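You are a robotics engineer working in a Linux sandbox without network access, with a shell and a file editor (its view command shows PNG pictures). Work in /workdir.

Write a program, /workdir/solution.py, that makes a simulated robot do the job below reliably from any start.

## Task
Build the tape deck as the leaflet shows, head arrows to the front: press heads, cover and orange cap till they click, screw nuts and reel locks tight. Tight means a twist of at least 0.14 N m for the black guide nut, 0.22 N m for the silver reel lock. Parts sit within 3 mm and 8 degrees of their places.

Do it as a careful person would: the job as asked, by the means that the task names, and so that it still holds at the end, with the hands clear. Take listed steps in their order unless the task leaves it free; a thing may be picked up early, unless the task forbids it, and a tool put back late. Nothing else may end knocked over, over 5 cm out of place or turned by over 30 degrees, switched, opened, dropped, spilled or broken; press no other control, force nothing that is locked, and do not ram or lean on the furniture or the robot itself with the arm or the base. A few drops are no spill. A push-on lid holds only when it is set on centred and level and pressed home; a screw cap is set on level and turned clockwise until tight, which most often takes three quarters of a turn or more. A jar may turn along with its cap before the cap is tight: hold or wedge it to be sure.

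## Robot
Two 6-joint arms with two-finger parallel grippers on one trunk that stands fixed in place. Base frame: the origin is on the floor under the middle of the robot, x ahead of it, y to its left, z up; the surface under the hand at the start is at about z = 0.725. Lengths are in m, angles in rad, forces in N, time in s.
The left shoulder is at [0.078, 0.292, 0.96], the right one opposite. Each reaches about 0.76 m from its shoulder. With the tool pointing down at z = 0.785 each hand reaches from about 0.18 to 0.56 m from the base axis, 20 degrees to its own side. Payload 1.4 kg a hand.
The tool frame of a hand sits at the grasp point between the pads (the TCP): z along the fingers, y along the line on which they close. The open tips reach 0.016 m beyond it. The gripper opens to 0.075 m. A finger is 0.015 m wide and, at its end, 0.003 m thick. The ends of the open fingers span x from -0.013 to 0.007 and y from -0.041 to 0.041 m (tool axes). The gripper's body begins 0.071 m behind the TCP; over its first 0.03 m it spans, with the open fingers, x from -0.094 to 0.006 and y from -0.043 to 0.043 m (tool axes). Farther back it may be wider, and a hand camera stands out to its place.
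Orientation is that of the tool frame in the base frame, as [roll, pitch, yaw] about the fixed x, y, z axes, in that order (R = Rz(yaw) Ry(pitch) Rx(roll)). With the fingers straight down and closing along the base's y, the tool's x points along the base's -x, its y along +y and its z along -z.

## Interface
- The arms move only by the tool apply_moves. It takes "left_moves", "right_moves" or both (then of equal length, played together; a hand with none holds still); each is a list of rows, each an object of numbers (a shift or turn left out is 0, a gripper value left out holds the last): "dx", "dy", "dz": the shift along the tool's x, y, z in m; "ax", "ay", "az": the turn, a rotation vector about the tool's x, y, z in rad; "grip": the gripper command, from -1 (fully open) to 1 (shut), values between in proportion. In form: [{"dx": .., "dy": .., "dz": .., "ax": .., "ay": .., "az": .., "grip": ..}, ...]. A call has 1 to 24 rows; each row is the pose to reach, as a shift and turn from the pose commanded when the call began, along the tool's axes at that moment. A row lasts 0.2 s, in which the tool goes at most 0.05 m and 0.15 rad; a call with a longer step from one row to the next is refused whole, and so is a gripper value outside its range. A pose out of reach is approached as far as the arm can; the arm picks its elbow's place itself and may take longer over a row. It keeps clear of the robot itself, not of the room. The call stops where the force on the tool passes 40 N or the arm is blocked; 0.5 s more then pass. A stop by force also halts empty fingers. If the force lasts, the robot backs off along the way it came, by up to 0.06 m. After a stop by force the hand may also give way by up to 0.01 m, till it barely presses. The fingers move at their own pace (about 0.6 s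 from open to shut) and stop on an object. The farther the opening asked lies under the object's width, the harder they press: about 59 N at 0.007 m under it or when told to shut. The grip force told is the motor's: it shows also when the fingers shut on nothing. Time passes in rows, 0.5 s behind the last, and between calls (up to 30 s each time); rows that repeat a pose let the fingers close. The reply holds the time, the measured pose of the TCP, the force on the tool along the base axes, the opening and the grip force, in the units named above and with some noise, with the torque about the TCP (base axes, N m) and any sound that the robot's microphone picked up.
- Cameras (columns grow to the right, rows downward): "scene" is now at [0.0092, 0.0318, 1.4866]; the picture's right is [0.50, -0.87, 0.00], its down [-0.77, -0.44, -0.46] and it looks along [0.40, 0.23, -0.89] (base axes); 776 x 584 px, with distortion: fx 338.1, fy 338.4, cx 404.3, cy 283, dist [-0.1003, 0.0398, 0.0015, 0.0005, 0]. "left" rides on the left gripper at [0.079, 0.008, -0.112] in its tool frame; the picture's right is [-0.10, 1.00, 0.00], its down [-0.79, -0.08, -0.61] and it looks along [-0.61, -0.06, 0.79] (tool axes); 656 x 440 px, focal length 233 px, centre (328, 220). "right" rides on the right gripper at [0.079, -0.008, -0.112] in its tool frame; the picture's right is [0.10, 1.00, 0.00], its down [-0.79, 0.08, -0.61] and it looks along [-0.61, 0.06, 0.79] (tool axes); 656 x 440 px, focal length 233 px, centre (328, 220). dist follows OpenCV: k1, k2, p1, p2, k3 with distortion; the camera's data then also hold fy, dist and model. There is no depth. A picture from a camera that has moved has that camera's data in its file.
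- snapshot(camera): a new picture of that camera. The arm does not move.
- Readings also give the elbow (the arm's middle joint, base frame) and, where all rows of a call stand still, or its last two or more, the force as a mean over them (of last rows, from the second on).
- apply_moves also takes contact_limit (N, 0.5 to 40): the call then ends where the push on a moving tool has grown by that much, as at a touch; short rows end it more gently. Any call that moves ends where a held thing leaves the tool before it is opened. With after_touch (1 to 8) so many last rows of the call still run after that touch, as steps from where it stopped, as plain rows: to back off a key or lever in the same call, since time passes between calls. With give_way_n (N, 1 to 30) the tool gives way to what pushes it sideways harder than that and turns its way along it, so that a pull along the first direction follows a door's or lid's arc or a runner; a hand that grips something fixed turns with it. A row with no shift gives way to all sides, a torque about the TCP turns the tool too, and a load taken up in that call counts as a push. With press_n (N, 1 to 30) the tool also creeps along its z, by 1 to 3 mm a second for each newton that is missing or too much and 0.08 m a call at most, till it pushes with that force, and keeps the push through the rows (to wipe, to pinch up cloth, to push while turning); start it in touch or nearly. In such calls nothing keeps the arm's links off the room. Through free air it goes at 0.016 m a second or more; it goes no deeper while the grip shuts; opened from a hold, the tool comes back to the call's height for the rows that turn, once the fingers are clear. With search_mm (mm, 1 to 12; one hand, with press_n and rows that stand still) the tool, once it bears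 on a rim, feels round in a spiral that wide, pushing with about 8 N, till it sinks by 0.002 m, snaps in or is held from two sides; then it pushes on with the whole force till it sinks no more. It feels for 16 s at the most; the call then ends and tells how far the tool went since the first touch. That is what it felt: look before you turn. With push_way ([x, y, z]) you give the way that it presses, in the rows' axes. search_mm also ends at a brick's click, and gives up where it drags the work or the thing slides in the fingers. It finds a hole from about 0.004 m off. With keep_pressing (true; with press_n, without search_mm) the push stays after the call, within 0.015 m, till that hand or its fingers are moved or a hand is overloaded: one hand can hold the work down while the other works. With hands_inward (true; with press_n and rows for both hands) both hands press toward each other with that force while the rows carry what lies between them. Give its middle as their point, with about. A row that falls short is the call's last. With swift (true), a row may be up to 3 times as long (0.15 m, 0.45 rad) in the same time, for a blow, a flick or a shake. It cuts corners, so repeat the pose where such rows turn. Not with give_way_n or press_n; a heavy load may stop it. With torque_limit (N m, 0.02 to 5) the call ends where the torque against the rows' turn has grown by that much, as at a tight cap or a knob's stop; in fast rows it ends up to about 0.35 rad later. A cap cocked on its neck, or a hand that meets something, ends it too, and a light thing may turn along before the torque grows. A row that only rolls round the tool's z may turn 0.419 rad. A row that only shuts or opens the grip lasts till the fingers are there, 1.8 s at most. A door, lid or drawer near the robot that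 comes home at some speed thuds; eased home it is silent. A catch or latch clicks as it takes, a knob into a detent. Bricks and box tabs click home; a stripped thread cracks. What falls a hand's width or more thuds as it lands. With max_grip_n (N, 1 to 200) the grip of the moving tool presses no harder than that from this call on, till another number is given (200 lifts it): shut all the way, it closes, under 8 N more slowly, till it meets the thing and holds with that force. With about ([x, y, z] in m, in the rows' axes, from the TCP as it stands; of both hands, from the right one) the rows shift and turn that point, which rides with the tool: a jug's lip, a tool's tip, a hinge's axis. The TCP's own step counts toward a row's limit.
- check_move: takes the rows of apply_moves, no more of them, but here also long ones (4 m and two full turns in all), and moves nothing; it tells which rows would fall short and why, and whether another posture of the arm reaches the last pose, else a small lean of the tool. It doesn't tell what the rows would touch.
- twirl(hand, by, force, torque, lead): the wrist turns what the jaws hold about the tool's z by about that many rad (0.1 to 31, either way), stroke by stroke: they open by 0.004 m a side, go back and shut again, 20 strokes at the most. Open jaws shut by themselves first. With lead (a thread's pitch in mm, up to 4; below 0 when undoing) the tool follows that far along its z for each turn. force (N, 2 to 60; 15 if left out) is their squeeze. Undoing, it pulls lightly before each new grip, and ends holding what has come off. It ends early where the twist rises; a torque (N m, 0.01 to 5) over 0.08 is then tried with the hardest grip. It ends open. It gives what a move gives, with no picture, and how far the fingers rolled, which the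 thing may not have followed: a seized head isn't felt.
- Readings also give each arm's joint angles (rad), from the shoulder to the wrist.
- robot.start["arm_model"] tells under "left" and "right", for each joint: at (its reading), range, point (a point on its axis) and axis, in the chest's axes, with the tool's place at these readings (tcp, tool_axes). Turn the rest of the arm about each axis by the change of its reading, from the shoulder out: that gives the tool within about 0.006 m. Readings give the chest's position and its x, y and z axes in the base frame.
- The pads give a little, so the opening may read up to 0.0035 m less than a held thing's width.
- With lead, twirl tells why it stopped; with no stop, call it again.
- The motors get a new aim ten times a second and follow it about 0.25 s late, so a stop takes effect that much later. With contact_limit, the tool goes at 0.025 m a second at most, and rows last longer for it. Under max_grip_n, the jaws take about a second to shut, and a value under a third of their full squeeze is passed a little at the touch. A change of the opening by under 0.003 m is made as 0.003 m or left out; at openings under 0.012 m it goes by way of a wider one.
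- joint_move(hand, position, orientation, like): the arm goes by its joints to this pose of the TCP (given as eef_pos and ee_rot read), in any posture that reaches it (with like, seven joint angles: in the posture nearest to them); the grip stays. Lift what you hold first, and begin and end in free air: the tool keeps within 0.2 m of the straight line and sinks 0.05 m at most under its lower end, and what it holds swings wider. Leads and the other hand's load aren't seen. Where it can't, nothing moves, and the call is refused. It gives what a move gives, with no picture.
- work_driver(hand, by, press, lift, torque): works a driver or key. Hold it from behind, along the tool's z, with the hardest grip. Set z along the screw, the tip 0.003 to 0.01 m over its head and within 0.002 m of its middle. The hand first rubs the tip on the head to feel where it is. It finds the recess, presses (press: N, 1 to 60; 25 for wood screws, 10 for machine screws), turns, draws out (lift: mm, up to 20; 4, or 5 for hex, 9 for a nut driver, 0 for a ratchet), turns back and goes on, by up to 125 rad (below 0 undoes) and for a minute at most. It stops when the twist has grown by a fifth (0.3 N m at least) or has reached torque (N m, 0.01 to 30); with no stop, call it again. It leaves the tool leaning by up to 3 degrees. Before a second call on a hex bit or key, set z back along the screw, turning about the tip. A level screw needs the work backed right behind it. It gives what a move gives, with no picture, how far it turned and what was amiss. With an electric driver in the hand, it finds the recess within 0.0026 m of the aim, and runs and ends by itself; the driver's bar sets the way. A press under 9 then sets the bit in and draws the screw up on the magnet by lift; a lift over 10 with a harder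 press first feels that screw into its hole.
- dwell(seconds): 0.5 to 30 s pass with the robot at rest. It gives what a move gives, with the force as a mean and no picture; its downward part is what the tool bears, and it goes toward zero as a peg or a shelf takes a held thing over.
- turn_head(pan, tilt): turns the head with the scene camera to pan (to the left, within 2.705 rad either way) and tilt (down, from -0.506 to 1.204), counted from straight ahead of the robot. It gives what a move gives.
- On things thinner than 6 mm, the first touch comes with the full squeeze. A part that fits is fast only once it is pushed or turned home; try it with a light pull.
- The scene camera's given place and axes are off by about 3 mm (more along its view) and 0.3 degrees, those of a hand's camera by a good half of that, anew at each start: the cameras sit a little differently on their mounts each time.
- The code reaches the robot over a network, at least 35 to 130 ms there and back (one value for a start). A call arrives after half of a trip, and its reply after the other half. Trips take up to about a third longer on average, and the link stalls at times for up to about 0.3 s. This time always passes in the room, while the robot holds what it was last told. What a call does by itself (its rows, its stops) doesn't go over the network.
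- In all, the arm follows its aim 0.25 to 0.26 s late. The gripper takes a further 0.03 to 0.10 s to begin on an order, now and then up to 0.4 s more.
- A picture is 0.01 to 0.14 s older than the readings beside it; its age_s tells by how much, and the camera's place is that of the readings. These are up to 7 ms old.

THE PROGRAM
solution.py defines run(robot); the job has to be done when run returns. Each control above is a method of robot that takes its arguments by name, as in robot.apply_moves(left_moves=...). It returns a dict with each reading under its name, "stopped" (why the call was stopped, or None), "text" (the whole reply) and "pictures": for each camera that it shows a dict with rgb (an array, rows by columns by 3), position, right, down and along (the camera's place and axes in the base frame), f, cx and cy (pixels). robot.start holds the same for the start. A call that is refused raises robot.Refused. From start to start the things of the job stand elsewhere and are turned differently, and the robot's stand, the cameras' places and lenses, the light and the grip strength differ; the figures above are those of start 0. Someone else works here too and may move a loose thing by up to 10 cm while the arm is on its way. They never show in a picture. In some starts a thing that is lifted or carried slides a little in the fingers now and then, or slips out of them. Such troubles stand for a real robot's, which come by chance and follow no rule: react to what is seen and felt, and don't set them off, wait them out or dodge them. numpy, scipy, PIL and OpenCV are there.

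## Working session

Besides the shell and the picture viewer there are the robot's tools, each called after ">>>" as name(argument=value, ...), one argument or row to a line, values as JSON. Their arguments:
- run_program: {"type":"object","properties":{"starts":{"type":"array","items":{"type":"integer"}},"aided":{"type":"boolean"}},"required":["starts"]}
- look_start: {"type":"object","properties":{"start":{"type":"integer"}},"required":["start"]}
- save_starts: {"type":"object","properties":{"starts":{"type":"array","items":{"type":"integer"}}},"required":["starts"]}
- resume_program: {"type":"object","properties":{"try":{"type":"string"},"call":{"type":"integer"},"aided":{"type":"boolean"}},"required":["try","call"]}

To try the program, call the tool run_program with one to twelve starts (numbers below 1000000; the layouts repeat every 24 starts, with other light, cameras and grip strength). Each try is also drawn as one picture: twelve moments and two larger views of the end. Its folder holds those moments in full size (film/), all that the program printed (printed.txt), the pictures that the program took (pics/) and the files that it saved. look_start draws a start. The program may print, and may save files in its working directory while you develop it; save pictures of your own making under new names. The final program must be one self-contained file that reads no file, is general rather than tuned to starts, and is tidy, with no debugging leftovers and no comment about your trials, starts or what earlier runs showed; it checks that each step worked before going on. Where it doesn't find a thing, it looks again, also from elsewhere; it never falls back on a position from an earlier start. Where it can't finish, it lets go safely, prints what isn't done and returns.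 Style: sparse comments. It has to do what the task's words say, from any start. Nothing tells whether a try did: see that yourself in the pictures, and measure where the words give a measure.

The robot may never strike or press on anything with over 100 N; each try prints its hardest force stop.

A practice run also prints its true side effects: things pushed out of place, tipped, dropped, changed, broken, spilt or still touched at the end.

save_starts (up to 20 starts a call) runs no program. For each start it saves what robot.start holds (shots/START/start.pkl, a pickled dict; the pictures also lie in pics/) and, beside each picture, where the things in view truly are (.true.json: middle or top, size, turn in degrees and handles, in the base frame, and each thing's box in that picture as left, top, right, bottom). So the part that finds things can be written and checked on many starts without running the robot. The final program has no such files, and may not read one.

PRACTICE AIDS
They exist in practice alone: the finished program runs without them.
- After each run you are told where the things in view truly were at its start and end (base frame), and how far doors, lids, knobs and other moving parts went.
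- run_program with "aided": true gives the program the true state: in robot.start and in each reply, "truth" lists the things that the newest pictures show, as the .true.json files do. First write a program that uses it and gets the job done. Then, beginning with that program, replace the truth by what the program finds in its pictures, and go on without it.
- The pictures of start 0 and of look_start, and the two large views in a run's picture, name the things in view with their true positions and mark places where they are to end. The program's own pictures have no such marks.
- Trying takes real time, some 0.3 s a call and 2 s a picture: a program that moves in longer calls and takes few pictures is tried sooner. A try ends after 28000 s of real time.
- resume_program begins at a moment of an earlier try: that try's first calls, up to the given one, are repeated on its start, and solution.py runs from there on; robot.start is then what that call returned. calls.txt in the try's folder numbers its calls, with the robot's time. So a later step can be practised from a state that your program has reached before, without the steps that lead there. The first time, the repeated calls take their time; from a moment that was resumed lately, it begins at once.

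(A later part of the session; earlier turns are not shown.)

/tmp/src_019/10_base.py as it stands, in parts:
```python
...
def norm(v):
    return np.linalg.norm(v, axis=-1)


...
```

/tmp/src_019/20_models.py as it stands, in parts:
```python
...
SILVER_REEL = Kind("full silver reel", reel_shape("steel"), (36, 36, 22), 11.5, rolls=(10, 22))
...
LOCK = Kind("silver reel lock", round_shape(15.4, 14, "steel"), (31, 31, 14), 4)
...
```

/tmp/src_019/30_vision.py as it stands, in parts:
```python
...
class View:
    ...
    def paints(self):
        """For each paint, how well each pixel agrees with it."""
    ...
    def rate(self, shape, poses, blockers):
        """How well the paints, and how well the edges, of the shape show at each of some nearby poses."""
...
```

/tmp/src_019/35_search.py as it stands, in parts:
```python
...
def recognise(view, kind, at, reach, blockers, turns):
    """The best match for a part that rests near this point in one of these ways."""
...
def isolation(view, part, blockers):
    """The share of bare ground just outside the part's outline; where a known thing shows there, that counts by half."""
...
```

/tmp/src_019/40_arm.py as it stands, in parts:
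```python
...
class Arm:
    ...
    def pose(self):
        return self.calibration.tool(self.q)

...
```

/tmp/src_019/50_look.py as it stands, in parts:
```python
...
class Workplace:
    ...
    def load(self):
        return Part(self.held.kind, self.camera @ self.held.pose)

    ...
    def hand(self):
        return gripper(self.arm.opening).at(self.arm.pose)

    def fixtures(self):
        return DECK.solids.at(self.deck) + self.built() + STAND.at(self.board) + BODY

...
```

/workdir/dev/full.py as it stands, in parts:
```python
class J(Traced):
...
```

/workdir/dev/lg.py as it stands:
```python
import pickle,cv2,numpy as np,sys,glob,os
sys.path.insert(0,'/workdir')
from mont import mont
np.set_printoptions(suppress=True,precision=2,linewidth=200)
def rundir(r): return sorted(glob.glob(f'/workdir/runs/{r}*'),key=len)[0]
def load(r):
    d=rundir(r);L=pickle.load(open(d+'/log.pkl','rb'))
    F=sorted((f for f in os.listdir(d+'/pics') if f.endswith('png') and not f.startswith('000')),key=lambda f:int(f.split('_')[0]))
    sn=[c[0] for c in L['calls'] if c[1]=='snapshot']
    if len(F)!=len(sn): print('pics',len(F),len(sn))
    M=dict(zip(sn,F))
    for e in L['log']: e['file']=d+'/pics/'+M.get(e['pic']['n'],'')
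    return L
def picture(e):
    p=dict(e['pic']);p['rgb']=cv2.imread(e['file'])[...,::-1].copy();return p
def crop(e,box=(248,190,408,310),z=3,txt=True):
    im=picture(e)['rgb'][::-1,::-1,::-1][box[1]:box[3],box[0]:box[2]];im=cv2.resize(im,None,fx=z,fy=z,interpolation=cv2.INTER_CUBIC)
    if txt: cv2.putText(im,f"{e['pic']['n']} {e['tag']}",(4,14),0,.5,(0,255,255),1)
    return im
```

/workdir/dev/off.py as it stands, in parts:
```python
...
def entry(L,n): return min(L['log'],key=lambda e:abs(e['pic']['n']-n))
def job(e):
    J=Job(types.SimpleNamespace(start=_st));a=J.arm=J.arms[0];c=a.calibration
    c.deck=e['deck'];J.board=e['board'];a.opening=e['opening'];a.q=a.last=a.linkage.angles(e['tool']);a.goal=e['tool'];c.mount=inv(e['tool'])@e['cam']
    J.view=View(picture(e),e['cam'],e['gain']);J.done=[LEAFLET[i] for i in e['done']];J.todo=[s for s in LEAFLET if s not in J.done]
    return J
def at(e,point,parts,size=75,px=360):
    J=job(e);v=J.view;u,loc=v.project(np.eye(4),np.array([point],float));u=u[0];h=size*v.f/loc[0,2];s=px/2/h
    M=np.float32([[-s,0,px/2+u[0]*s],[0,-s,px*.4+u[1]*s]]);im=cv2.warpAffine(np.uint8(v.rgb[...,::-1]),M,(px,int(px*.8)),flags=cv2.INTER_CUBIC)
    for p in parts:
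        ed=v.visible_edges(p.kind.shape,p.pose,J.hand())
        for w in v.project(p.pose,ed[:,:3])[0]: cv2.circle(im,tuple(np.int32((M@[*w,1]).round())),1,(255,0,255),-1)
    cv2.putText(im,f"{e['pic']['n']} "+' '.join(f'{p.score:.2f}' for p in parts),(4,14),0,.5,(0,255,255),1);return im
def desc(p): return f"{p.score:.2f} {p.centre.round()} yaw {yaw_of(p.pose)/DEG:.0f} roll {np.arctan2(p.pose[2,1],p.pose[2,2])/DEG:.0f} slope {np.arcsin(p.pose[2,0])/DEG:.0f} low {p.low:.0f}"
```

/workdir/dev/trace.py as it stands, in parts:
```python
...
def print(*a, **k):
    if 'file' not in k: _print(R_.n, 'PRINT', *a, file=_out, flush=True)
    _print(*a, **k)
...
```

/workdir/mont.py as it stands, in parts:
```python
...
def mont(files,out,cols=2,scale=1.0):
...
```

View /workdir/v/a.png

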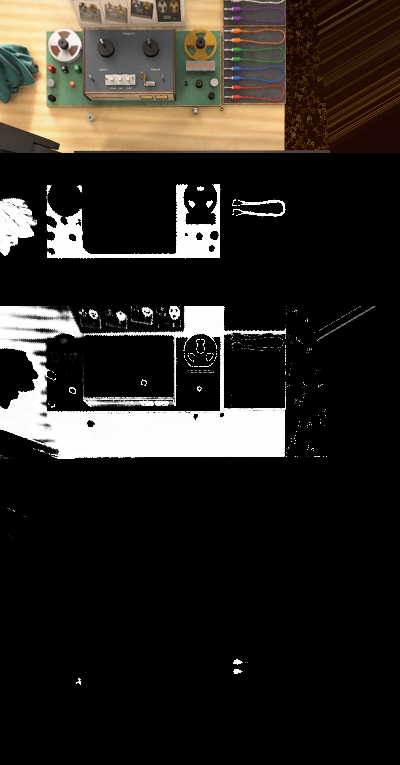

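```bash
cd /workdir && sed -n '/== 13 /,$p' runs/019_start0/out.txt | sed 's/  */ /g; s/\[ /[/g; s/ \]/]/g; s/array(//g; s/\. / /g; s/\.\]/]/g' | grep -v "stroke" | cut -c1-140 | sed -n '1,/== 15/p' | awk 'NR<75'
```

```text
573 == 13 full silver reel clock 1157.2 cpu 34
575 look above NOT ALIGNED [0 0 0]
575 inspect 0.31 moved [0.3 0.6 -2.5] t-e [-0.4 -1.5 -3.8] tilt 0/0 
575 plan True [605 536 747] pitch 25 take 34 54 [25 73 -53 -48 -1 7] place 31 54 [7 41 -5 -62 0 10]
577 look pick NOT ALIGNED [0 0 0]
577 between 0.19 t-e [-0.8 -1.5 -3.5] tilt 0/0 miss [0.9 -1.4 -0.9]
579 look pick NOT ALIGNED [0 0 0]
579 load 0.24 ch [-0.4 0.4 -0] t-e [-0.3 -2.2 -3.8] tilt 0/1
579 picked 35.2 tips 13.02
581 look hover [0.02 -0.61 0.25]
581 load 0.31 ch [0.1 0.2 0.2] t-e [0.4 0.3 -1] tilt 2/3 off [-8.3 -2.3 36.2]
583 look hover [-0.21 0.97 -0.17]
583 load 0.36 ch [0 -0 -0.1] t-e [-0.2 -0.3 -1.2] tilt 2/2 off [-5.6 0.3 33.3]
585 look hover [-0.18 0.06 -0.3]
585 load 0.38 ch [0 0 -0.1] t-e [-0.1 -0.2 -1.1] tilt 1/1 off [-0.6 -0.8 32.2]
587 look hover [0.04 0.1 0.03]
587 load 0.28 ch [-0 0 0.1] t-e [0.3 -0.2 -1.1] tilt 1/2 off [-2 0.1 33.2]
589 look hover [-0.1 0.11 -0.12]
589 load 0.34 ch [0 -0 0] t-e [0 -0.5 -1.2] tilt 1/1 off [-1.7 -2.5 35.2]
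591 look hover [-0.01 -0.18 -0.05]
591 load 0.29 ch [-0 0 0] t-e [0.3 -0.4 -1.3] tilt 1/1 off [0.2 -0.7 37.3]
592 PECK 5 [0 0] depth 10.11 off [0.4 -0.1] F [-2.6 -0.6 -0.5] t-e [0.3 -0.4 -1.3] tilt 1/1
593 lowered True [-0.3 -0.5 1.1] [0.5 0 3.1]
595 look after NOT ALIGNED [0 0 0]
595 SITS 0.52 [0.2 0.3 1.9] 0 truth ([0., 0., 0]), -15, 0)
595 == 14 empty gold reel clock 1191.3 cpu 36
597 look above NOT ALIGNED [0 0 0]
597 inspect 0.86 moved [0.7 -3.1 -3.2] t-e [-2.5 3.5 -3.2] tilt 0/0 
597 plan True [604 -5 747] pitch 35 take 24 54 [-28 68 -38 -67 -4 1] place 33 54 [-11 35 8 -80 -5 -0]
599 look pick NOT ALIGNED [0 0 0]
599 between 0.81 t-e [-0.7 2.4 -2.7] tilt 0/1 miss [-4.5 2.6 -10.1]
601 look pick NOT ALIGNED [0 0 0]
601 between 0.75 t-e [-0.9 2.3 -3] tilt 0/1 miss [-1.1 0.9 -5.6]
603 look pick NOT ALIGNED [0 0 0]
603 between 0.78 t-e [-0.9 2.3 -2.9] tilt 0/1 miss [-2 2.1 -4.1]
605 look pick NOT ALIGNED [0 0 0]
605 between 0.78 t-e [-1 2.1 -3.5] tilt 0/1 miss [-0 0.7 -3.6]
607 look pick NOT ALIGNED [0 0 0]
607 load 0.76 ch [0.3 0.2 -0.4] t-e [-0.7 2.3 -3.4] tilt 0/1
607 picked 34.9 tips 14.59
609 look hover NOT ALIGNED [0 0 0]
609 ORIENT
614 look hover [-0.36 -1.1 -0.01]
616 look hover [0.39 -0.86 -0.13]
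618 look hover [0.24 1.47 0.37]
620 look hover NOT ALIGNED [0 0 0]
620 ORIENT
625 look hover NOT ALIGNED [0 0 0]
625 PRINT empty gold reel: the hand's camera does not find the deck
625 RESUME
625 SETDOWN
627 look hover NOT ALIGNED [0 0 0]
631 look after NOT ALIGNED [0 0 0]
631 SITS 0.03 [-0.1 -0 23.2] 0 truth ([-281.4, -196.7, -75]), -32, 0)
633 look above NOT ALIGNED [0 0 0]
633 inspect 0.74 moved [-1.6 7.3 -23.1] t-e [-19.8 -24.1 -4.5] tilt 0/0 
635 look above NOT ALIGNED [0 0 0]
635 inspect 0.56 moved [-0.3 -1.9 -1.4] t-e [-19.5 -22.2 -3.1] tilt 0/0 
635 plan True [292 9 738] pitch 0 take 16 54 [-54 45 5 -52 -8 -3] place 44 54 [-19 60 -41 -22 -8 -84]
637 look pick NOT ALIGNED [0 0 0]
637 between 0.47 t-e [-18.3 -20.2 -3.5] tilt 0/0 miss [-0.3 -1.5 -1.5]
639 look pick NOT ALIGNED [0 0 0]
639 between 0.48 t-e [-18.3 -20.2 -3.7] tilt 0/1 miss [-0.3 0.2 -1.3]
641 look pick NOT ALIGNED [0 0 0]
641 load 0.57 ch [1.2 0.1 0] t-e [-16.7 -19.7 -3.8] tilt 0/1
641 picked 35.4 tips 13.13
643 look hover NOT ALIGNED [0 0 0]
643 ORIENT
649 look hover [-0.34 -2.97 2.11]
651 look hover [-0.17 0.21 0.77]
653 look hover [0.36 0.73 -0.04]
656 look hover [-0.53 1.78 -1.39]
656 load 0.62 ch [0.3 0 0.1] t-e [1.4 0.7 0.1] tilt 2/0 off [-1.1 4.7 42.8]
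658 look hover [-0.3 0.56 -0.11]
```

```bash
cd /workdir && python dev/show.py 019_start0 full 575 581 597 609 625 019_start5 full 560 019_start23 full 700 019_start7 full 700 720; grep -n "== 1[3-6]" runs/019_start{5,6,7,23,2,3}/out.txt | cut -c1-80
```

```text
runs/019_start5/out.txt:387:456 == 13 full silver reel clock 1014.0 cpu 82
runs/019_start5/out.txt:414:480 == 14 empty gold reel clock 1049.8 cpu 83
runs/019_start5/out.txt:465:541 == 15 silver reel lock clock 1181.0 cpu 99
runs/019_start5/out.txt:542:621 == 16 silver reel lock clock 1387.2 cpu 147
runs/019_start6/out.txt:603:644 == 13 full silver reel clock 1344.6 cpu 140
runs/019_start6/out.txt:632:671 == 14 empty gold reel clock 1384.3 cpu 141
runs/019_start7/out.txt:505:592 == 13 full silver reel clock 1316.6 cpu 113
runs/019_start7/out.txt:534:618 == 14 empty gold reel clock 1357.2 cpu 114
runs/019_start7/out.txt:591:689 == 15 silver reel lock clock 1509.2 cpu 134
runs/019_start7/out.txt:629:775 == 16 silver reel lock clock 1726.5 cpu 136
runs/019_start23/out.txt:463:531 == 13 full silver reel clock 1156.9 cpu 47
runs/019_start23/out.txt:1440:2265 == 14 empty gold reel clock 5892.6 cpu 961
runs/019_start23/out.txt:1463:2285 == 16 silver reel lock clock 5925.1 cpu 963
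runs/019_start2/out.txt:428:499 == 13 full silver reel clock 1013.3 cpu 66
runs/019_start2/out.txt:455:523 == 14 empty gold reel clock 1047.5 cpu 67
runs/019_start2/out.txt:535:611 == 15 silver reel lock clock 1215.4 cpu 87
runs/019_start2/out.txt:671:808 == 16 silver reel lock clock 1629.2 cpu 115
runs/019_start3/out.txt:632:755 == 13 full silver reel clock 1874.2 cpu 333
runs/019_start3/out.txt:663:783 == 14 empty gold reel clock 1915.9 cpu 335
runs/019_start3/out.txt:728:857 == 15 silver reel lock clock 2059.0 cpu 353
runs/019_start3/out.txt:777:960 == 16 silver reel lock clock 2301.6 cpu 356
```

View /workdir/v/a.png

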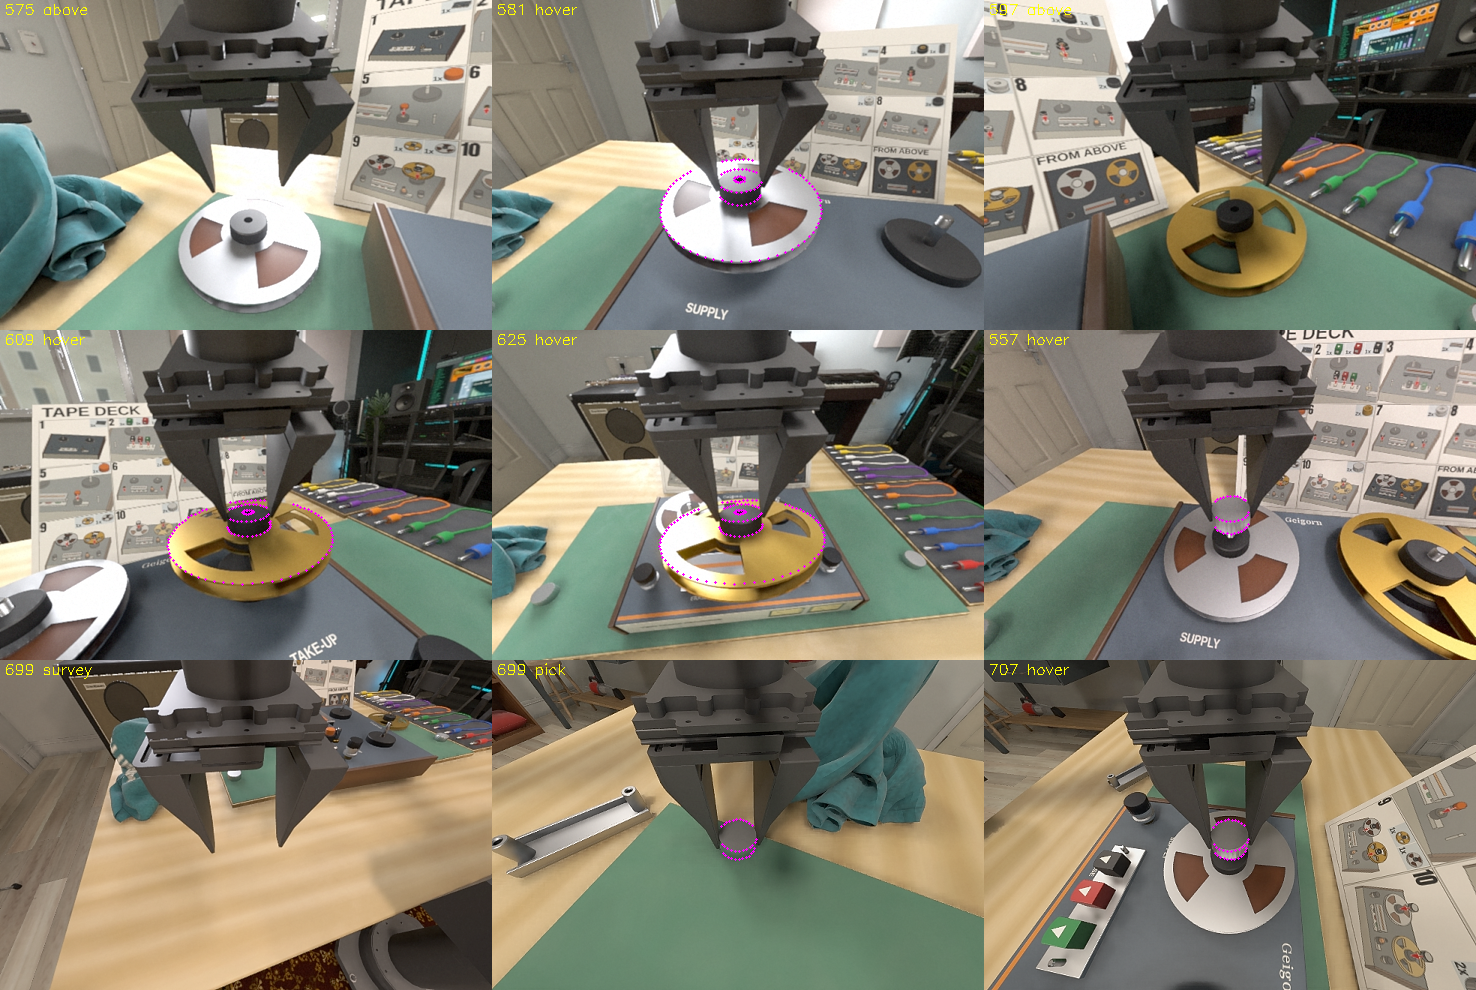

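```bash
cd /workdir && cat > dev/l.sh <<'E'
#!/bin/bash
# l.sh run_start from to [drop-regex] [width]: condensed log between call numbers
awk -v a=$2 -v b=$3 '$1>=a && $1<=b' /workdir/runs/$1/out.txt | grep -v "look [a-z]* *\[\|${4:-zzzz}" | sed 's/  */ /g; s/\[ /[/g; s/ \]/]/g; s/array(//g; s/\. / /g; s/\.\]/]/g; s/look .* NOT ALIGNED.*/NA/; s/stopped in row.*hand)://' | cut -c1-${5:-140} | awk '{ if ($2=="NA") {printf "%sx ", $1} else print }'
E
chmod +x dev/l.sh; dev/l.sh 019_start5 480 575 "load\|stroke"; echo; dev/l.sh 019_start23 531 560 "load\|stroke"
```

```text
480x 480 SITS 0.6 [0.1 0.7 2.4] 0 truth ([-0., -1., -0]), -15, 0)
480 == 14 empty gold reel clock 1049.8 cpu 83
482x 482 inspect 0.85 moved [1.6 1 -1.6] t-e [-0.8 2.4 -4] tilt 0/0 
482 plan True [608 -6 749] pitch 35 take 25 54 [-28 72 -46 -60 -2 -2] place 32 54 [-12 38 4 -75 -3 -3]
484x 484 between 0.79 t-e [-0.5 2 -3] tilt 0/0 miss [0.1 1.3 1.6]
486x 486 picked 35.0 tips 10.17
488x 488 ORIENT
499x 499 ORIENT
513x 514 !! apply the arm was blocked; the commanded pose is now the measured 
514 PRINT empty gold reel:  the arm was blocked; the commanded pose is now the measured one
514 RESUME
514 SETDOWN
518x 522 SITS 0.02 [-0 0 -0.4] 0 truth ([-262 , 414.3, -72.4]), 90, 0)
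524x 524 inspect 0.38 moved [-2.6 -3.2 -9.9] t-e [4.2 -1.6 -3] tilt 0/0 
524 plan True [291 597 740] pitch 0 take 16 54 [53 48 -1 -46 -1 5] place 48 54 [-17 61 -42 -18 -1 -104]
526x 526 between 0.69 t-e [3 -3.4 -2.6] tilt 0/0 miss [1 0.9 1]
528x 528 picked 35.3 tips 10.48
538 PECK 3 [0 0] depth 10.36 off [-0 -1.2] F [3.8 -1.1 -0.7] t-e [0.8 -1.1 -0.7] tilt 0/0
539 lowered True [0.4 -1.4 1.7] [3.5 -1.9 1.2]
541 SITS 0.48 [-0 0.1 1.4] 0 truth ([-0., -1., -0]), -90, 0)
541 == 15 silver reel lock clock 1181.0 cpu 99
544x 544 inspect None at [459 588 744] was 0.92 
547x 547 inspect 0.47 moved [-1.4 -2.7 0.3] t-e [-0.8 6.2 -0.5] tilt 0/0 
547 plan True [458 -64 745] pitch 15 take 23 49 [-41 69 -44 -39 -2 -5] place 35 49 [6 54 -33 -34 1 7]
549x 549 feel 737.0 corr [0 0.2 -1.6] tips 0.03 Fz 2.5 mount [0.3 2.3 1.2] deck 786.53 0.32
549 between 0.79 t-e [-0.9 5.5 -1.4] tilt 0/0 miss [-0.8 2.6 4.9]
551x 551 between 0.81 t-e [-1 5.6 -1.3] tilt 0/0 miss [-0.3 0.5 -3.2]
553x 553 between 0.83 t-e [-0.4 5.7 -1] tilt 0/0 miss [-1.1 0.9 -0]
555x 555 picked 30.0 tips 1.76
557x 557 ORIENT
566 PRINT silver reel lock: the deck is not to be seen
566 RESUME
566 SETDOWN
568x 572x 572 SITS 0.21 [0 -0.1 7.2] 0 truth ([-267 , 250.3, -41.2]), 104, 0)
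574x 574 inspect None at [298 604 738] was 0.70 

531 == 13 full silver reel clock 1156.9 cpu 47
533x 533 inspect None at [656 493 750] was 0.62 
537x 543x 545x 549x 551x 553x 557x 560x 
```

```bash
cd /workdir && dev/l.sh 019_start7 105 215 "stroke" 160 | grep -v "^[0-9]* SURVEY" | head -70
```

```text
106x 106 between 0.81 tilt 0 miss [1.9 -1.8 3.1]
108x 108 between 0.83 tilt 1 miss [-0.5 -0.7 -0.6]
110x 110 load 0.79 ch [0.2 -1.4 0.4] tilt 1
110 picked 37.2 tips 12.73
111 !! apply the held thing left the tool; the commanded pose is now the 
111 PRINT head cover:  the held thing left the tool; the commanded pose is now the measured one
111 RESUME
115 SITS 0.02 [0 0 1.8] -180 truth None
119x 119 inspect 0.32 moved [-7.3 1 6.7] tilt 111 
122 inspect 0.54 moved [11.6 -0.8 -8.2] tilt 88 
125x 125 inspect 0.37 moved [-4.4 -0.5 6.8] tilt 87 
125 plan False [530 1 760] pitch 24 take 25 30 [-28 61 -33 -46 -20 -60] place 32 30 [38 35 38 -91 46 7]
127x 127 between 0.35 tilt 88 miss [-0.6 1.4 -3.7]
129x 129 between 0.37 tilt 88 miss [0.7 0.4 -1.6]
131x 131 between 0.38 tilt 88 miss [-0.7 0.2 -2.8]
133x 133 between 0.35 tilt 88 miss [0.5 0.3 -0.8]
135x 135 load 0.44 ch [0.2 0.4 -0] tilt 88
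135 picked 10.8 tips 24.77
135 SETDOWN
138x 143 inspect 0.80 moved [2.6 3 2.2] tilt 54 
143 plan False [244 601 740] pitch 1 take 31 54 [81 65 -13 -28 -49 -35] place 21 56 [61 43 12 -59 -0 -0]
155 PRINT head cover: the fingers do not get a good hold of it
155 RESUME
158 SITS 0.02 [-0 0 2.1] -180 truth None
160 inspect None at [244 601 740] was 0.80 
163 inspect None at [428 397 805] was 0.26 
168x 168 inspect 0.63 moved [-3.1 -0.3 -3.6] tilt 178 
168 plan False [313 558 735] pitch -37 take 27 28 [73 42 35 -71 -36 74] place 34 28 [84 33 55 -131 -41 -37]
170x 170 between 0.7 tilt 176 miss [1 2.4 1.2]
173x 173 between 0.74 tilt 173 miss [-0.8 -1.9 0]
176x 176 between 0.68 tilt 172 miss [1.6 3.9 -0.2]
178x 178 between 0.71 tilt 171 miss [0.5 0.6 -2.2]
180x 180 between 0.69 tilt 171 miss [0.8 0.5 -1.1]
183x 183 between 0.67 tilt 170 miss [0.2 0.3 -0.8]
184 PRINT head cover: the fingers do not get a good hold of it
184 RESUME
188 SITS 0.02 [-0 -0 2.2] -179 truth None
191x 191 inspect 0.65 moved [1.9 3.1 2.4] tilt 173 
191 plan False [315 562 738] pitch -38 take 26 28 [73 43 30 -65 -37 72] place 30 28 [80 29 49 -114 -33 -39]
193x 193 between 0.68 tilt 174 miss [-0.1 1.4 2]
195x 195 between 0.71 tilt 174 miss [-0.2 -0.2 0.5]
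198x 198 between 0.64 tilt 174 miss [0.2 1.3 -0.9]
201x 201 between 0.71 tilt 174 miss [-0.1 -0.9 -0.2]
204x 204 between 0.67 tilt 174 miss [1 0 -0.6]
205 PRINT head cover: the fingers do not get a good hold of it
205 RESUME
209 SITS 0.02 [0 -0 2] -180 truth None
212x 212 inspect 0.51 moved [-0.5 -1.5 -2.4] tilt 178 
212 plan False [315 560 735] pitch -35 take 28 28 [72 40 36 -74 -35 77] place 34 28 [84 33 55 -132 -41 -37]
214x 214 between 0.63 tilt 178 miss [0.5 2.7 0]
```

```bash
cd /workdir && python dev/show.py 019_start7 wide 119 135 138 143 145 148 151 154 160 170 173 176; cat dev/raw.py | head -20; python dev/raw.py 019_start7 144 155 | cut -c1-200;  python dev/raw.py 019_start7 169 184 | cut -c1-200
```

```text
import sys;sys.path.insert(0,'/workdir/dev')
from lg import *
L=pickle.load(open(rundir(sys.argv[1])+'/log.pkl','rb'))
for n,k,kw,r in L['calls']:
    if int(sys.argv[2])<=n<=int(sys.argv[3]):
        if k=='snapshot': print(n,'snap',r.get('clock'), r.get('left_eef_pos'));continue
        rows=kw.get('left_moves',[])
        print(n,k[:5],len(rows),{a:b for a,b in kw.items() if a!='left_moves'} or '',r['clock'],(np.array(r['left_eef_pos'])*1e3).round(1),(np.array(r['left_joint angles'])*57.3).round(1),r['left_contact_force'],r['left_ft_torque'][2],r['left_finger_gap'],r['left_gripper_force'],r.get('heard') or '','last dz %.1f'%(rows[-1]['dz']*1e3) if rows else '')
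144 apply 18  320.5 [209.9 629.1 756.2] [-82.7  64.2   0.   75.5  64.6  41.9 -34.7] [-4.7, 6.7, 2.6] 0.0 0.0537 0.1  last dz 26.9
145 snap None None
146 apply 1 {'max_grip_n': 200} 321.7 [217.5 624.1 751.6] [-81.6  64.2   0.   76.9  62.7  41.3 -34.6] [-0.2, -1.1, 2.1] 0.01 0.0 34.1  last dz 0.0
147 apply 17  326.1 [209.2 627.7 756.4] [-82.8  63.8   0.   76.2  64.2  41.9 -34.5] [-4.6, 5.3, 3.5] -0.02 0.054 0.0  last dz -0.0
148 snap None None
149 apply 1 {'max_grip_n': 200} 327.5 [217.3 623.4 751. ] [-81.6  64.3   0.   76.8  63.   41.4 -34.7] [-1.4, -1.0, 1.2] 0.02 0.0 44.5  last dz -0.0
150 apply 17  331.9 [209.4 627.3 756.2] [-82.8  63.7   0.   76.4  64.   41.9 -34.5] [-4.6, 0.9, 4.4] -0.04 0.0537 0.0  last dz -0.1
151 snap None None
152 apply 1 {'max_grip_n': 200} 333.3 [217.3 619.3 745.9] [-81.4  65.    0.   77.2  62.6  41.5 -34.7] [0.5, -3.2, 1.0] -0.02 0.0 45.0  last dz 0.0
153 apply 17  337.7 [208.3 628.  756.3] [-83.   64.    0.   75.9  64.5  42.  -34.7] [-4.4, 5.6, 4.6] -0.04 0.0537 0.1  last dz -0.0
154 snap None None
155 apply 1 {'max_grip_n': 200} 339.0 [218.  622.7 749.2] [-81.5  64.3   0.   77.2  62.3  41.3 -34.7] [0.0, 0.4, -0.5] -0.02 0.0 42.8  last dz 0.0
169 apply 16  404.9 [268. 531. 753.] [-73.3  41.7   0.  124.5  19.6  53.5  73.5] [-0.1, -0.2, 0.9] 0.03 0.0282 0.1  last dz 32.7
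170 snap None None
171 apply 1 {'max_grip_n': 200} 406.1 [268.9 532.1 752.8] [-73.3  41.8   0.  124.5  19.1  53.3  73.5] [-0.7, 0.1, 1.3] -0.06 0.0123 58.4  last dz 0.0
172 apply 17  410.4 [269.4 533.2 754. ] [-73.2  41.5   0.  124.5  19.2  53.5  73.7] [-0.4, -2.0, 1.1] 0.0 0.0285 0.0  last dz -1.5
173 snap None None
174 apply 1 {'max_grip_n': 200} 411.9 [270.  534.4 754.1] [-73.2  41.5   0.  124.5  18.8  53.4  73.7] [-0.1, -1.5, 0.7] -0.05 0.0123 57.6  last dz 0.0
175 apply 17  416.2 [268.9 529.5 753.5] [-73.   41.1   0.  125.5  18.4  53.5  73.8] [-0.8, -1.3, 0.8] -0.04 0.0285 0.0  last dz 0.3
176 snap None None
177 apply 16  420.2 [270.2 534.1 753.5] [-73.1  41.5   0.  124.6  18.7  53.5  74. ] [-0.6, -0.8, 1.3] 0.02 0.0285 0.1  last dz 0.7
178 snap None None
179 apply 15  424.0 [269.9 533.8 752.6] [-73.1  41.7   0.  124.5  18.7  53.6  73.9] [-1.1, -1.3, 1.6] 0.03 0.0285 0.0  last dz 1.6
180 snap None None
181 apply 1 {'max_grip_n': 200} 425.2 [270.  533.7 752.5] [-73.   41.7   0.  124.5  18.7  53.6  74. ] [0.0, -0.5, 1.3] -0.04 0.0123 58.1  last dz 0.0
182 apply 16  429.2 [270.9 534.5 751. ] [-72.9  42.    0.  124.3  18.4  53.6  74.4] [-0.9, -1.6, 2.0] 0.03 0.0285 0.1  last dz 0.4
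183 snap None None
184 apply 1 {'max_grip_n': 200} 430.4 [271.6 535.  751.6] [-73.   42.    0.  124.3  18.2  53.3  74.4] [0.1, -1.1, 1.6] -0.02 0.0123 57.8  last dz 0.0
```

View /workdir/v/a.png

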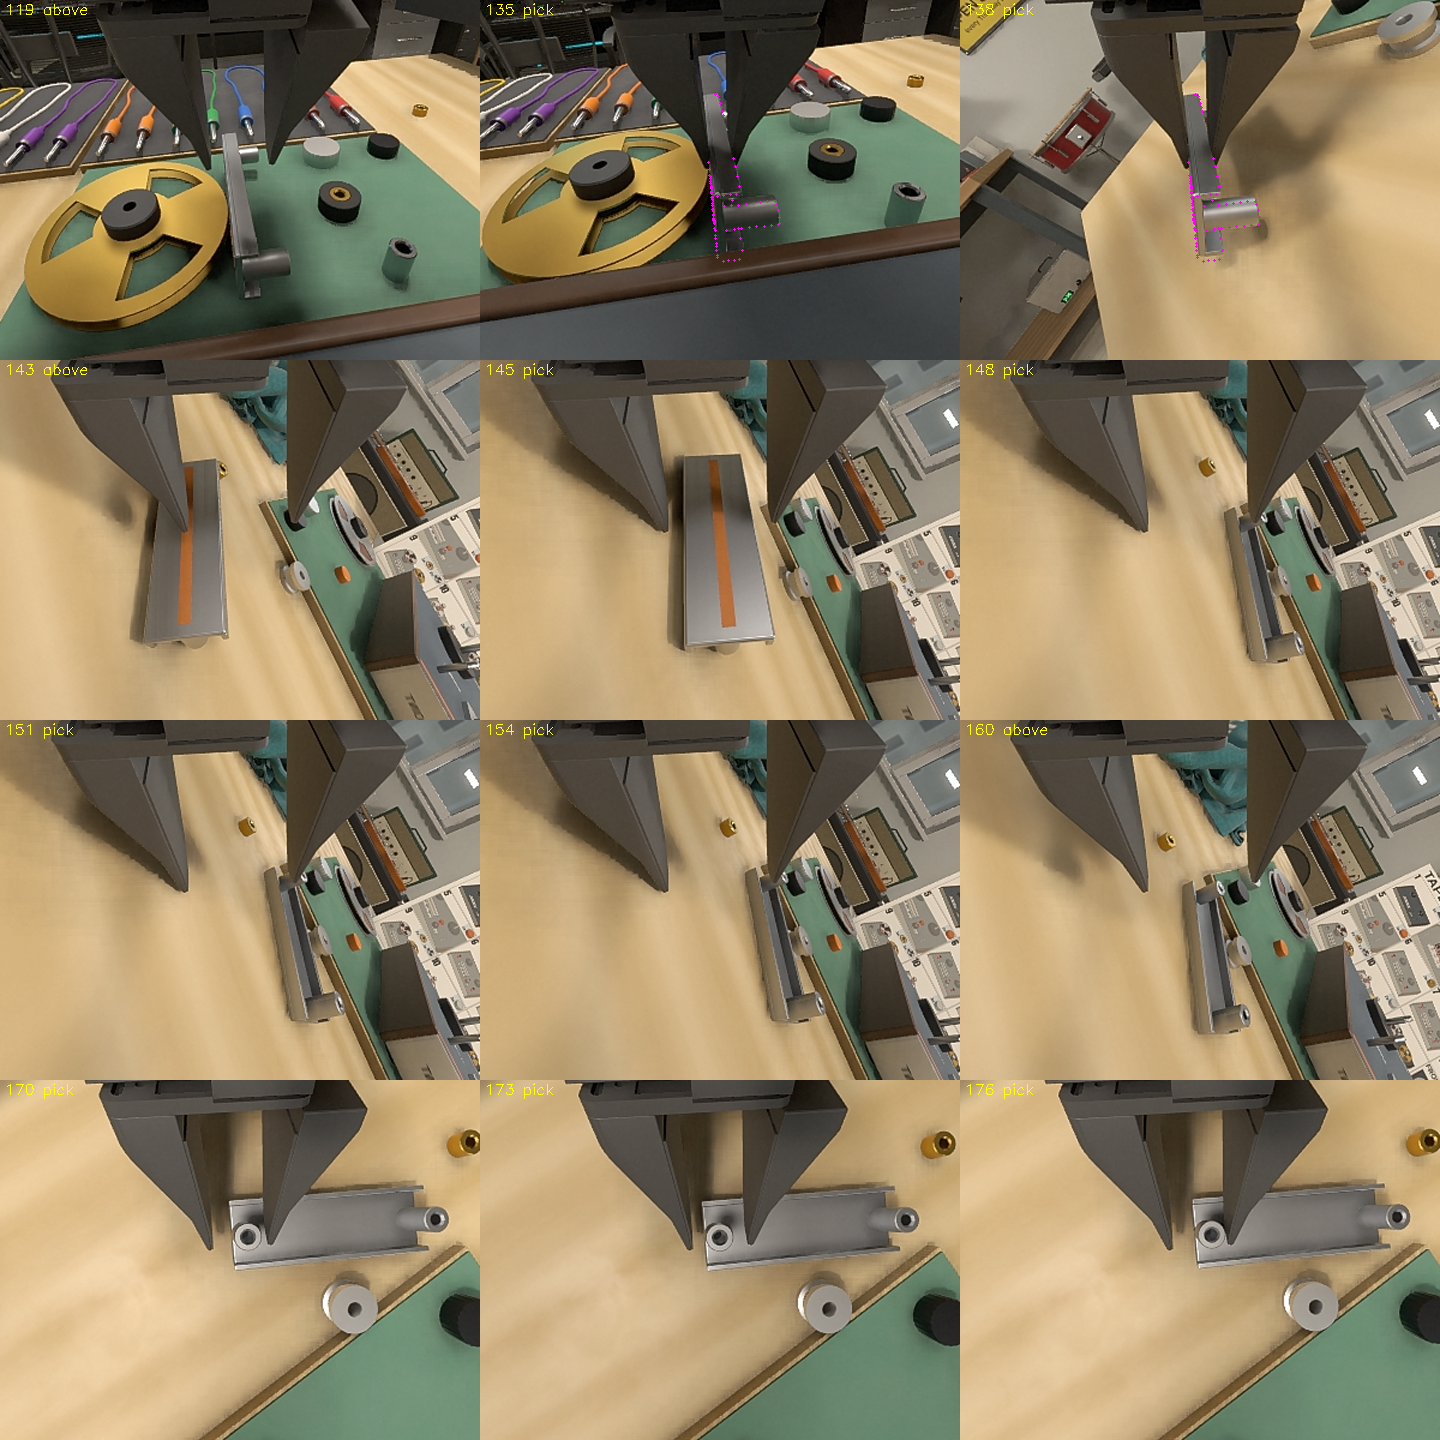

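```bash
cd /workdir && dev/l.sh 019_start6 671 760 "load\|stroke" | cut -c1-200 | head -24; python - <<'E'
import sys;sys.path.insert(0,'/workdir/dev')
from off import *
ims=[]
for run,n,k in(('019_start23',533,SILVER_REEL),('019_start0',575,SILVER_REEL),('019_start5',544,LOCK)):
    L=load(run);e=entry(L,n);J=job(e);t=[t for t in e['truth'] if t['name']==k.name];t=min(t,key=lambda t:norm(np.array(t['centre'])*1e3-e['tool'][:3,3]));c=np.array(t['centre'])*1e3
    sp=np.array([*c[:2],737]);bl=J.hand()+J.fixtures();p=recognise(J.view,k,sp,12,bl,k.standing);print(run,desc(p),c,J.view.rate(k.shape,p.pose[None],bl),isolation(J.view,p,bl),e['gain'])
    ims.append(at(e,c,[p],90,480))
    ims.append(np.uint8(255*cv2.resize(J.view.paints['steel'],(572,384))[::-1,::-1,None].repeat(3,2))[:,46:-46])
mont(ims[::2]+ims[1::2],'/workdir/v/a.png',3)
E
```

```text
671x 671 SITS 0.55 [-0.1 0.9 2.7] 0 truth ([0., 0., 0]), -15, 0)
671 == 14 empty gold reel clock 1384.3 cpu 141
673x 673 inspect 0.83 moved [0.5 -1.6 -0.2] t-e [-1.2 1.7 -2.9] tilt 0/0 
673 plan True [601 51 750] pitch 30 take 20 54 [-24 67 -40 -59 -4 -4] place 31 54 [-8 38 2 -70 3 8]
675x 675 between 0.83 t-e [-0.9 1.3 -2.9] tilt 0/0 miss [-0.3 0.5 0.6]
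677x 677 picked 35.0 tips 10.99
679x 679 ORIENT
690x 690 ORIENT
695x 695 PRINT empty gold reel: the hand's camera does not find the deck
695 RESUME
695 SETDOWN
697x 701x 701 SITS 0.02 [-0 0.2 2.5] 0 truth ([-247.6, 341.6, -76.2]), 75, 0)
703x 703 inspect 0.35 moved [-13.8 -4.6 -22.6] t-e [21.1 -14.5 0.1] tilt 0/0 
705x 705 inspect None at [281 593 734] was 0.35 [('empty gold reel', 0.18)]
707x 707 inspect None at [284 593 733] was 0.18 [('empty gold reel', 0.1)]
709x 709 inspect None at [283 593 734] was 0.10 [('empty gold reel', 0.06)]
711x 711 inspect None at [284 593 734] was 0.06 [('empty gold reel', 0.04)]
713x 713 inspect None at [284 593 734] was 0.04 [('empty gold reel', 0.02)]
715x 715 inspect None at [283 593 734] was 0.02 [('empty gold reel', 0.01)]
717x 717 inspect None at [283 593 734] was 0.01 [('empty gold reel', 0.01)]
719x 719 inspect None at [284 593 734] was 0.01 [('empty gold reel', 0.0)]
721x 721 inspect None at [284 593 734] was 0.00 [('empty gold reel', 0.0)]
723x 723 inspect None at [284 593 734] was 0.00 [('empty gold reel', 0.0)]
725x 725 inspect None at [284 593 733] was 0.00 [('empty gold reel', 0.0)]
019_start23 0.19 [660. 489. 748.] yaw -0 roll 0 slope 0 low 737 [655. 488. 748.] (array([0.14]), array([0.8])) 0.8530826 [1.02 1.03 1.01]
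019_start0 0.31 [605. 536. 747.] yaw 0 roll 0 slope -0 low 736 [605. 538. 748.] (array([0.33]), array([0.73])) 0.9225343 [0.85 0.82 0.78]
019_start5 0.30 [456. 590. 745.] yaw -0 roll 0 slope 0 low 737 [455. 592. 744.] (array([0.99]), array([0.88])) 0.006099415 [1.01 1.05 1.45]
```

View /workdir/v/a.png

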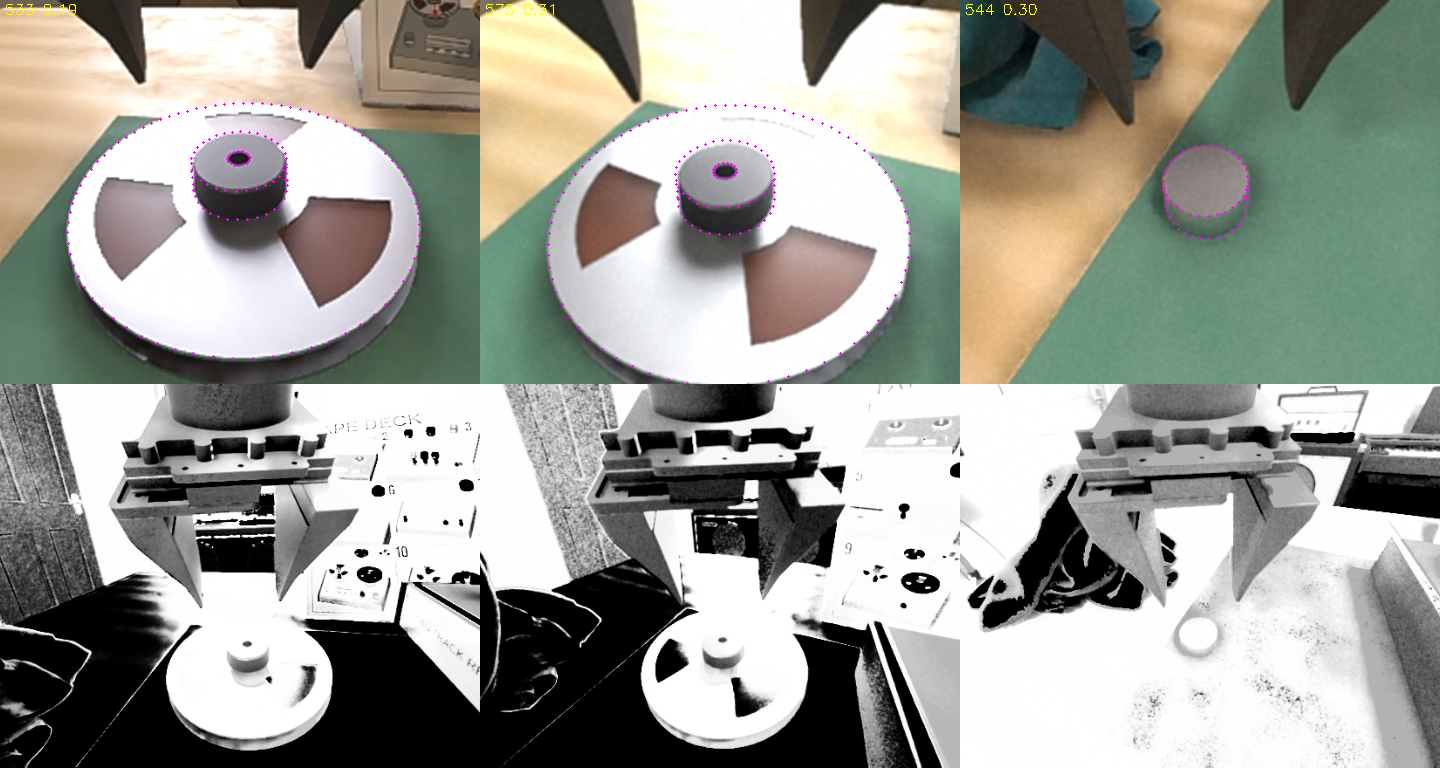

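```bash
cd /workdir && g(){ grep -n "== $2 " runs/$1/out.txt | head -1 | cut -d: -f2 | cut -d' ' -f1; }; a=$(g 019_start0 12); dev/l.sh 019_start0 $a $((a+32)) "stroke\|load\|SITS" ; echo; a=$(g 019_start6 12); dev/l.sh 019_start6 $a $((a+62)) "stroke\|load\|SITS\|feel"
```

```text
471 == 12 black guide nut clock 893.5 cpu 31
473 inspect 0.62 moved [-0.5 -1.5 0] t-e [1.4 1 -2.5] tilt 0/0 
473 plan True [393 -54 744] pitch 0 take 26 43 [-41 64 -33 -34 -4 59] place 33 43 [-21 44 -14 -33 -4 9]
475 feel 737.0 corr [-0.2 -0.5 0.6] tips -0.19 Fz 2.3 mount [0.9 0.6 1.4] deck 783.94 0.76
475 PRINT black guide nut: it is not between the fingers
475 RESUME
480 inspect 0.64 moved [-0 -0.1 -0] t-e [1.4 1 -2.3] tilt 0/0 
480 plan True [393 -54 744] pitch 0 take 26 43 [-41 64 -33 -34 -4 59] place 33 43 [-21 44 -14 -33 -4 9]
482 feel 737.0 corr [-0.2 -0.5 0.6] tips -0.19 Fz 5.0 mount [1 0.6 1.4] deck 783.97 0.79
482 PRINT black guide nut: it is not between the fingers
482 RESUME
487 inspect 0.67 moved [-0.1 -0 0] t-e [1.5 1.1 -2.2] tilt 0/0 
487 plan True [393 -54 744] pitch 0 take 26 43 [-41 64 -33 -34 -4 60] place 33 43 [-21 44 -14 -33 -4 9]
489 feel 737.0 corr [-0.2 -0.4 0.5] tips -0.17 Fz 3.1 mount [1 0.6 1.5] deck 784.0 0.81
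489 PRINT black guide nut: it is not between the fingers
489 RESUME
494x 494 inspect 0.79 moved [0.5 -1.9 -0.3] t-e [1 2.9 -1.7] tilt 0/0 
494 plan True [393 -56 743] pitch 0 take 26 43 [-50 65 -35 -32 -4 -52] place 34 43 [-22 44 -14 -32 -4 -5]
496x 496 feel 737.0 corr [-0.3 0.2 -0.7] tips 0.13 Fz 5.9 mount [1 0.6 1.4] deck 784.01 0.82
496 between 0.6 t-e [1.1 3.5 -1.8] tilt 0/0 miss [1.9 -1.9 3.6]
498x 498 between 0.63 t-e [0.8 3.1 -1.7] tilt 0/0 miss [1 -1 0.7]
500x 500 picked 24.1 tips 2.48

461 == 12 black guide nut clock 889.2 cpu 66
464 inspect 0.60 moved [0.1 -0.4 -0.2] t-e [-0.9 1.1 -0.6] tilt 0/180 
467x 467 inspect None at [393 -1 743] was 0.60 [('black guide nut', 0.36), ('black guide nut', 0.19)]
469x 469 inspect None at [382 -167 737] was 0.42 
471x 471 inspect 0.30 moved [0.3 0.6 -0.1] t-e [1 0.8 -5.5] tilt 0/90 
471 plan False [391 -1 748] pitch 45 take 21 43 [-43 36 37 -119 1 3] place 31 43 [-40 50 25 -48 29 -41]
473x 473 between 0.38 t-e [1.4 -0.8 -4.3] tilt 0/90 miss [1.7 -1.3 -0.6]
475x 475 between 0.46 t-e [1.4 -0.4 -4.3] tilt 0/90 miss [1.8 -2.7 0.3]
477x 477 between 0.43 t-e [1.4 -0.1 -4.3] tilt 0/90 miss [0.2 0.1 -1.5]
479x 479 picked 24.1 tips 3.22
479 SETDOWN
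486 inspect 0.81 moved [1.9 1.5 4.5] t-e [-0.3 0.2 0.9] tilt 90/90 
488 inspect 0.78 moved [-1 0.4 0.1] t-e [0.8 -0.2 0.8] tilt 90/90 
491 inspect 0.71 moved [0.2 -1.2 -0] t-e [0.5 0.9 0.9] tilt 90/90 
494 inspect 0.79 moved [-0.5 0.6 0.3] t-e [1 0.3 0.7] tilt 90/90 
497 inspect 0.41 moved [0.5 0.5 -0.1] t-e [0.5 -0.2 0.8] tilt 90/90 
497 GIVEUP 0.41 [296 253 737] 90
500 inspect None at [382 -53 737] was 0.26 
502 SURVEY [] reel lock 0.95 [449 -3 744] t0; silve reel 0.84 [602 589 749] t0; gold reel 0.83 [600 52 750] t0; reel lock 0.88 [452 645 744]
504 inspect 0.63 moved [-15.3 10.3 3.8] t-e [49.7 98 14.2] tilt 0/42 
504 plan False [384 353 805] pitch 15 take 21 43 [9 19 32 -68 -3 -7] place 28 43 [49 34 58 -143 8 8]
506 between 0.59 t-e [51.3 100.2 11.6] tilt 0/44 miss [-0.6 -2.4 2.5]
508 between 0.55 t-e [53.9 100 8.9] tilt 0/44 miss [-1.4 0.4 1.5]
511 between 0.58 t-e [55.4 99.8 7.5] tilt 0/44 miss [-1.8 1.1 2.4]
513 between 0.56 t-e [56.7 100.9 6.3] tilt 0/43 miss [-1.1 -0.7 1.4]
516 between 0.53 t-e [57.6 100.3 5.1] tilt 0/43 miss [-1.3 1.8 0.3]
519 between 0.61 t-e [58.3 102.1 4.4] tilt 0/44 miss [-1.3 -2.7 -0]
520 PRINT black guide nut: the fingers do not get a good hold of it
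520 RESUME
```

```bash
cd /workdir && python dev/show.py 019_start0 near 473 475 019_start6 near 464 467 471 473 486 491 497 wide 504 019_start22 near 0 0; dev/l.sh 019_start22 180 340 "stroke\|load\|feel" | sed -n '/== 6/,/== 7/p'
```

```text
191 == 6 orange roller cap clock 400.0 cpu 68
193x 193 inspect 0.46 moved [0.6 0.5 0] tilt 0 [('brass spacer', 0.37)]
193 plan True [450 561 742] pitch 0 take 20 37 [36 62 -30 -38 -0 8] place 43 37 [-2 56 -35 -25 -0 83]
195x 195 between 0.42 tilt 0 miss [-1.6 -0.9 3.3]
197x 197 between 0.39 tilt 0 miss [-0.8 -0.7 -0.6]
199x 199 picked 17.5 tips -0.4
210 PECK 4 [0 0] depth -3.76 off [1.1 -1.8] F [8.8 0.1 6.3] tilt 1
219 PECK 4 [0 0] depth -5.0 off [1.2 -1.9] F [2.9 0.5 6] tilt 1
230 PECK 5 [0.2 1.2] depth -4.68 off [2 -0.2] F [5.4 0.4 5.3] tilt 1
241 PECK 5 [-0.2 -1.2] depth -4.38 off [0.6 -2] F [7.1 0.5 5.8] tilt 1
244 PECK 1 [-1.2 0.1] depth -4.18 off [0.1 -1.7] F [5.6 0.6 5.1] tilt 1
249 PECK 2 [1.2 -0.1] depth -4.35 off [2.2 -1.6] F [-1.7 0.3 4.2] tilt 1
250 PRINT orange roller cap: it does not go on
250 RESUME
250 SETDOWN
253x 257 SITS 0.01 [0.1 0 5.7] 0 truth None
259x 259 inspect 0.41 moved [1.9 1.2 -0.1] tilt 0 [('brass spacer', 0.36)]
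259 plan True [297 602 730] pitch 0 take 18 37 [55 47 5 -57 -0 4] place 45 37 [-2 56 -35 -25 -0 83]
261x 261 between 0.39 tilt 0 miss [0.8 -0.9 -16.1]
263x 263 between 0.4 tilt 0 miss [0.2 -1.7 -15.3]
265x 265 between 0.41 tilt 0 miss [-0 -1.3 -15.8]
267x 267 between 0.4 tilt 0 miss [-1.1 -3.9 -15.9]
270x 270 PRINT orange roller cap: it is not between the fingers
270 RESUME
273 SITS 0.01 [0.1 0 3.9] 0 truth None
275x 275 inspect None at [297 602 730] was 0.41 
277x 277 inspect 0.46 moved [-0.1 0 0] tilt 0 [('brass spacer', 0.3)]
277 plan True [275 618 730] pitch 0 take 17 37 [59 47 4 -56 -0 0] place 45 37 [-2 56 -35 -25 -0 83]
279x 279 between 0.47 tilt 0 miss [-0.7 -2.1 2.7]
281x 281 between 0.51 tilt 0 miss [0.9 -0.7 -0.4]
283x 283 picked 17.3 tips 4.22
294 PECK 4 [0 0] depth -3.57 off [1.3 -2] F [7.2 0.4 5.7] tilt 1
299 PECK 2 [0 0] depth -4.22 off [1.3 -1.7] F [7.3 1.1 6.3] tilt 1
310 PECK 5 [0.1 1.2] depth -5.32 off [1.4 -1.4] F [4.3 0.2 5.2] tilt 1
319 PECK 4 [-0.1 -1.2] depth 2.63 off [0.3 -4.3] F [0.2 0.2 2.1] tilt 1
320 !! apply {'heard': 'snap'}
320 CLICK True 1 'snap' [-0.7 -4.8 3.8]
322 SITS 0.1 [0.2 -0.2 1.4] 0 truth None
322 PRINT orange roller cap: it does not sit on its place
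322 RESUME
325 SITS 0.45 [-0 0.2 -0.1] 0 truth None
325 == 7 brass spacer clock 606.3 cpu 74
```

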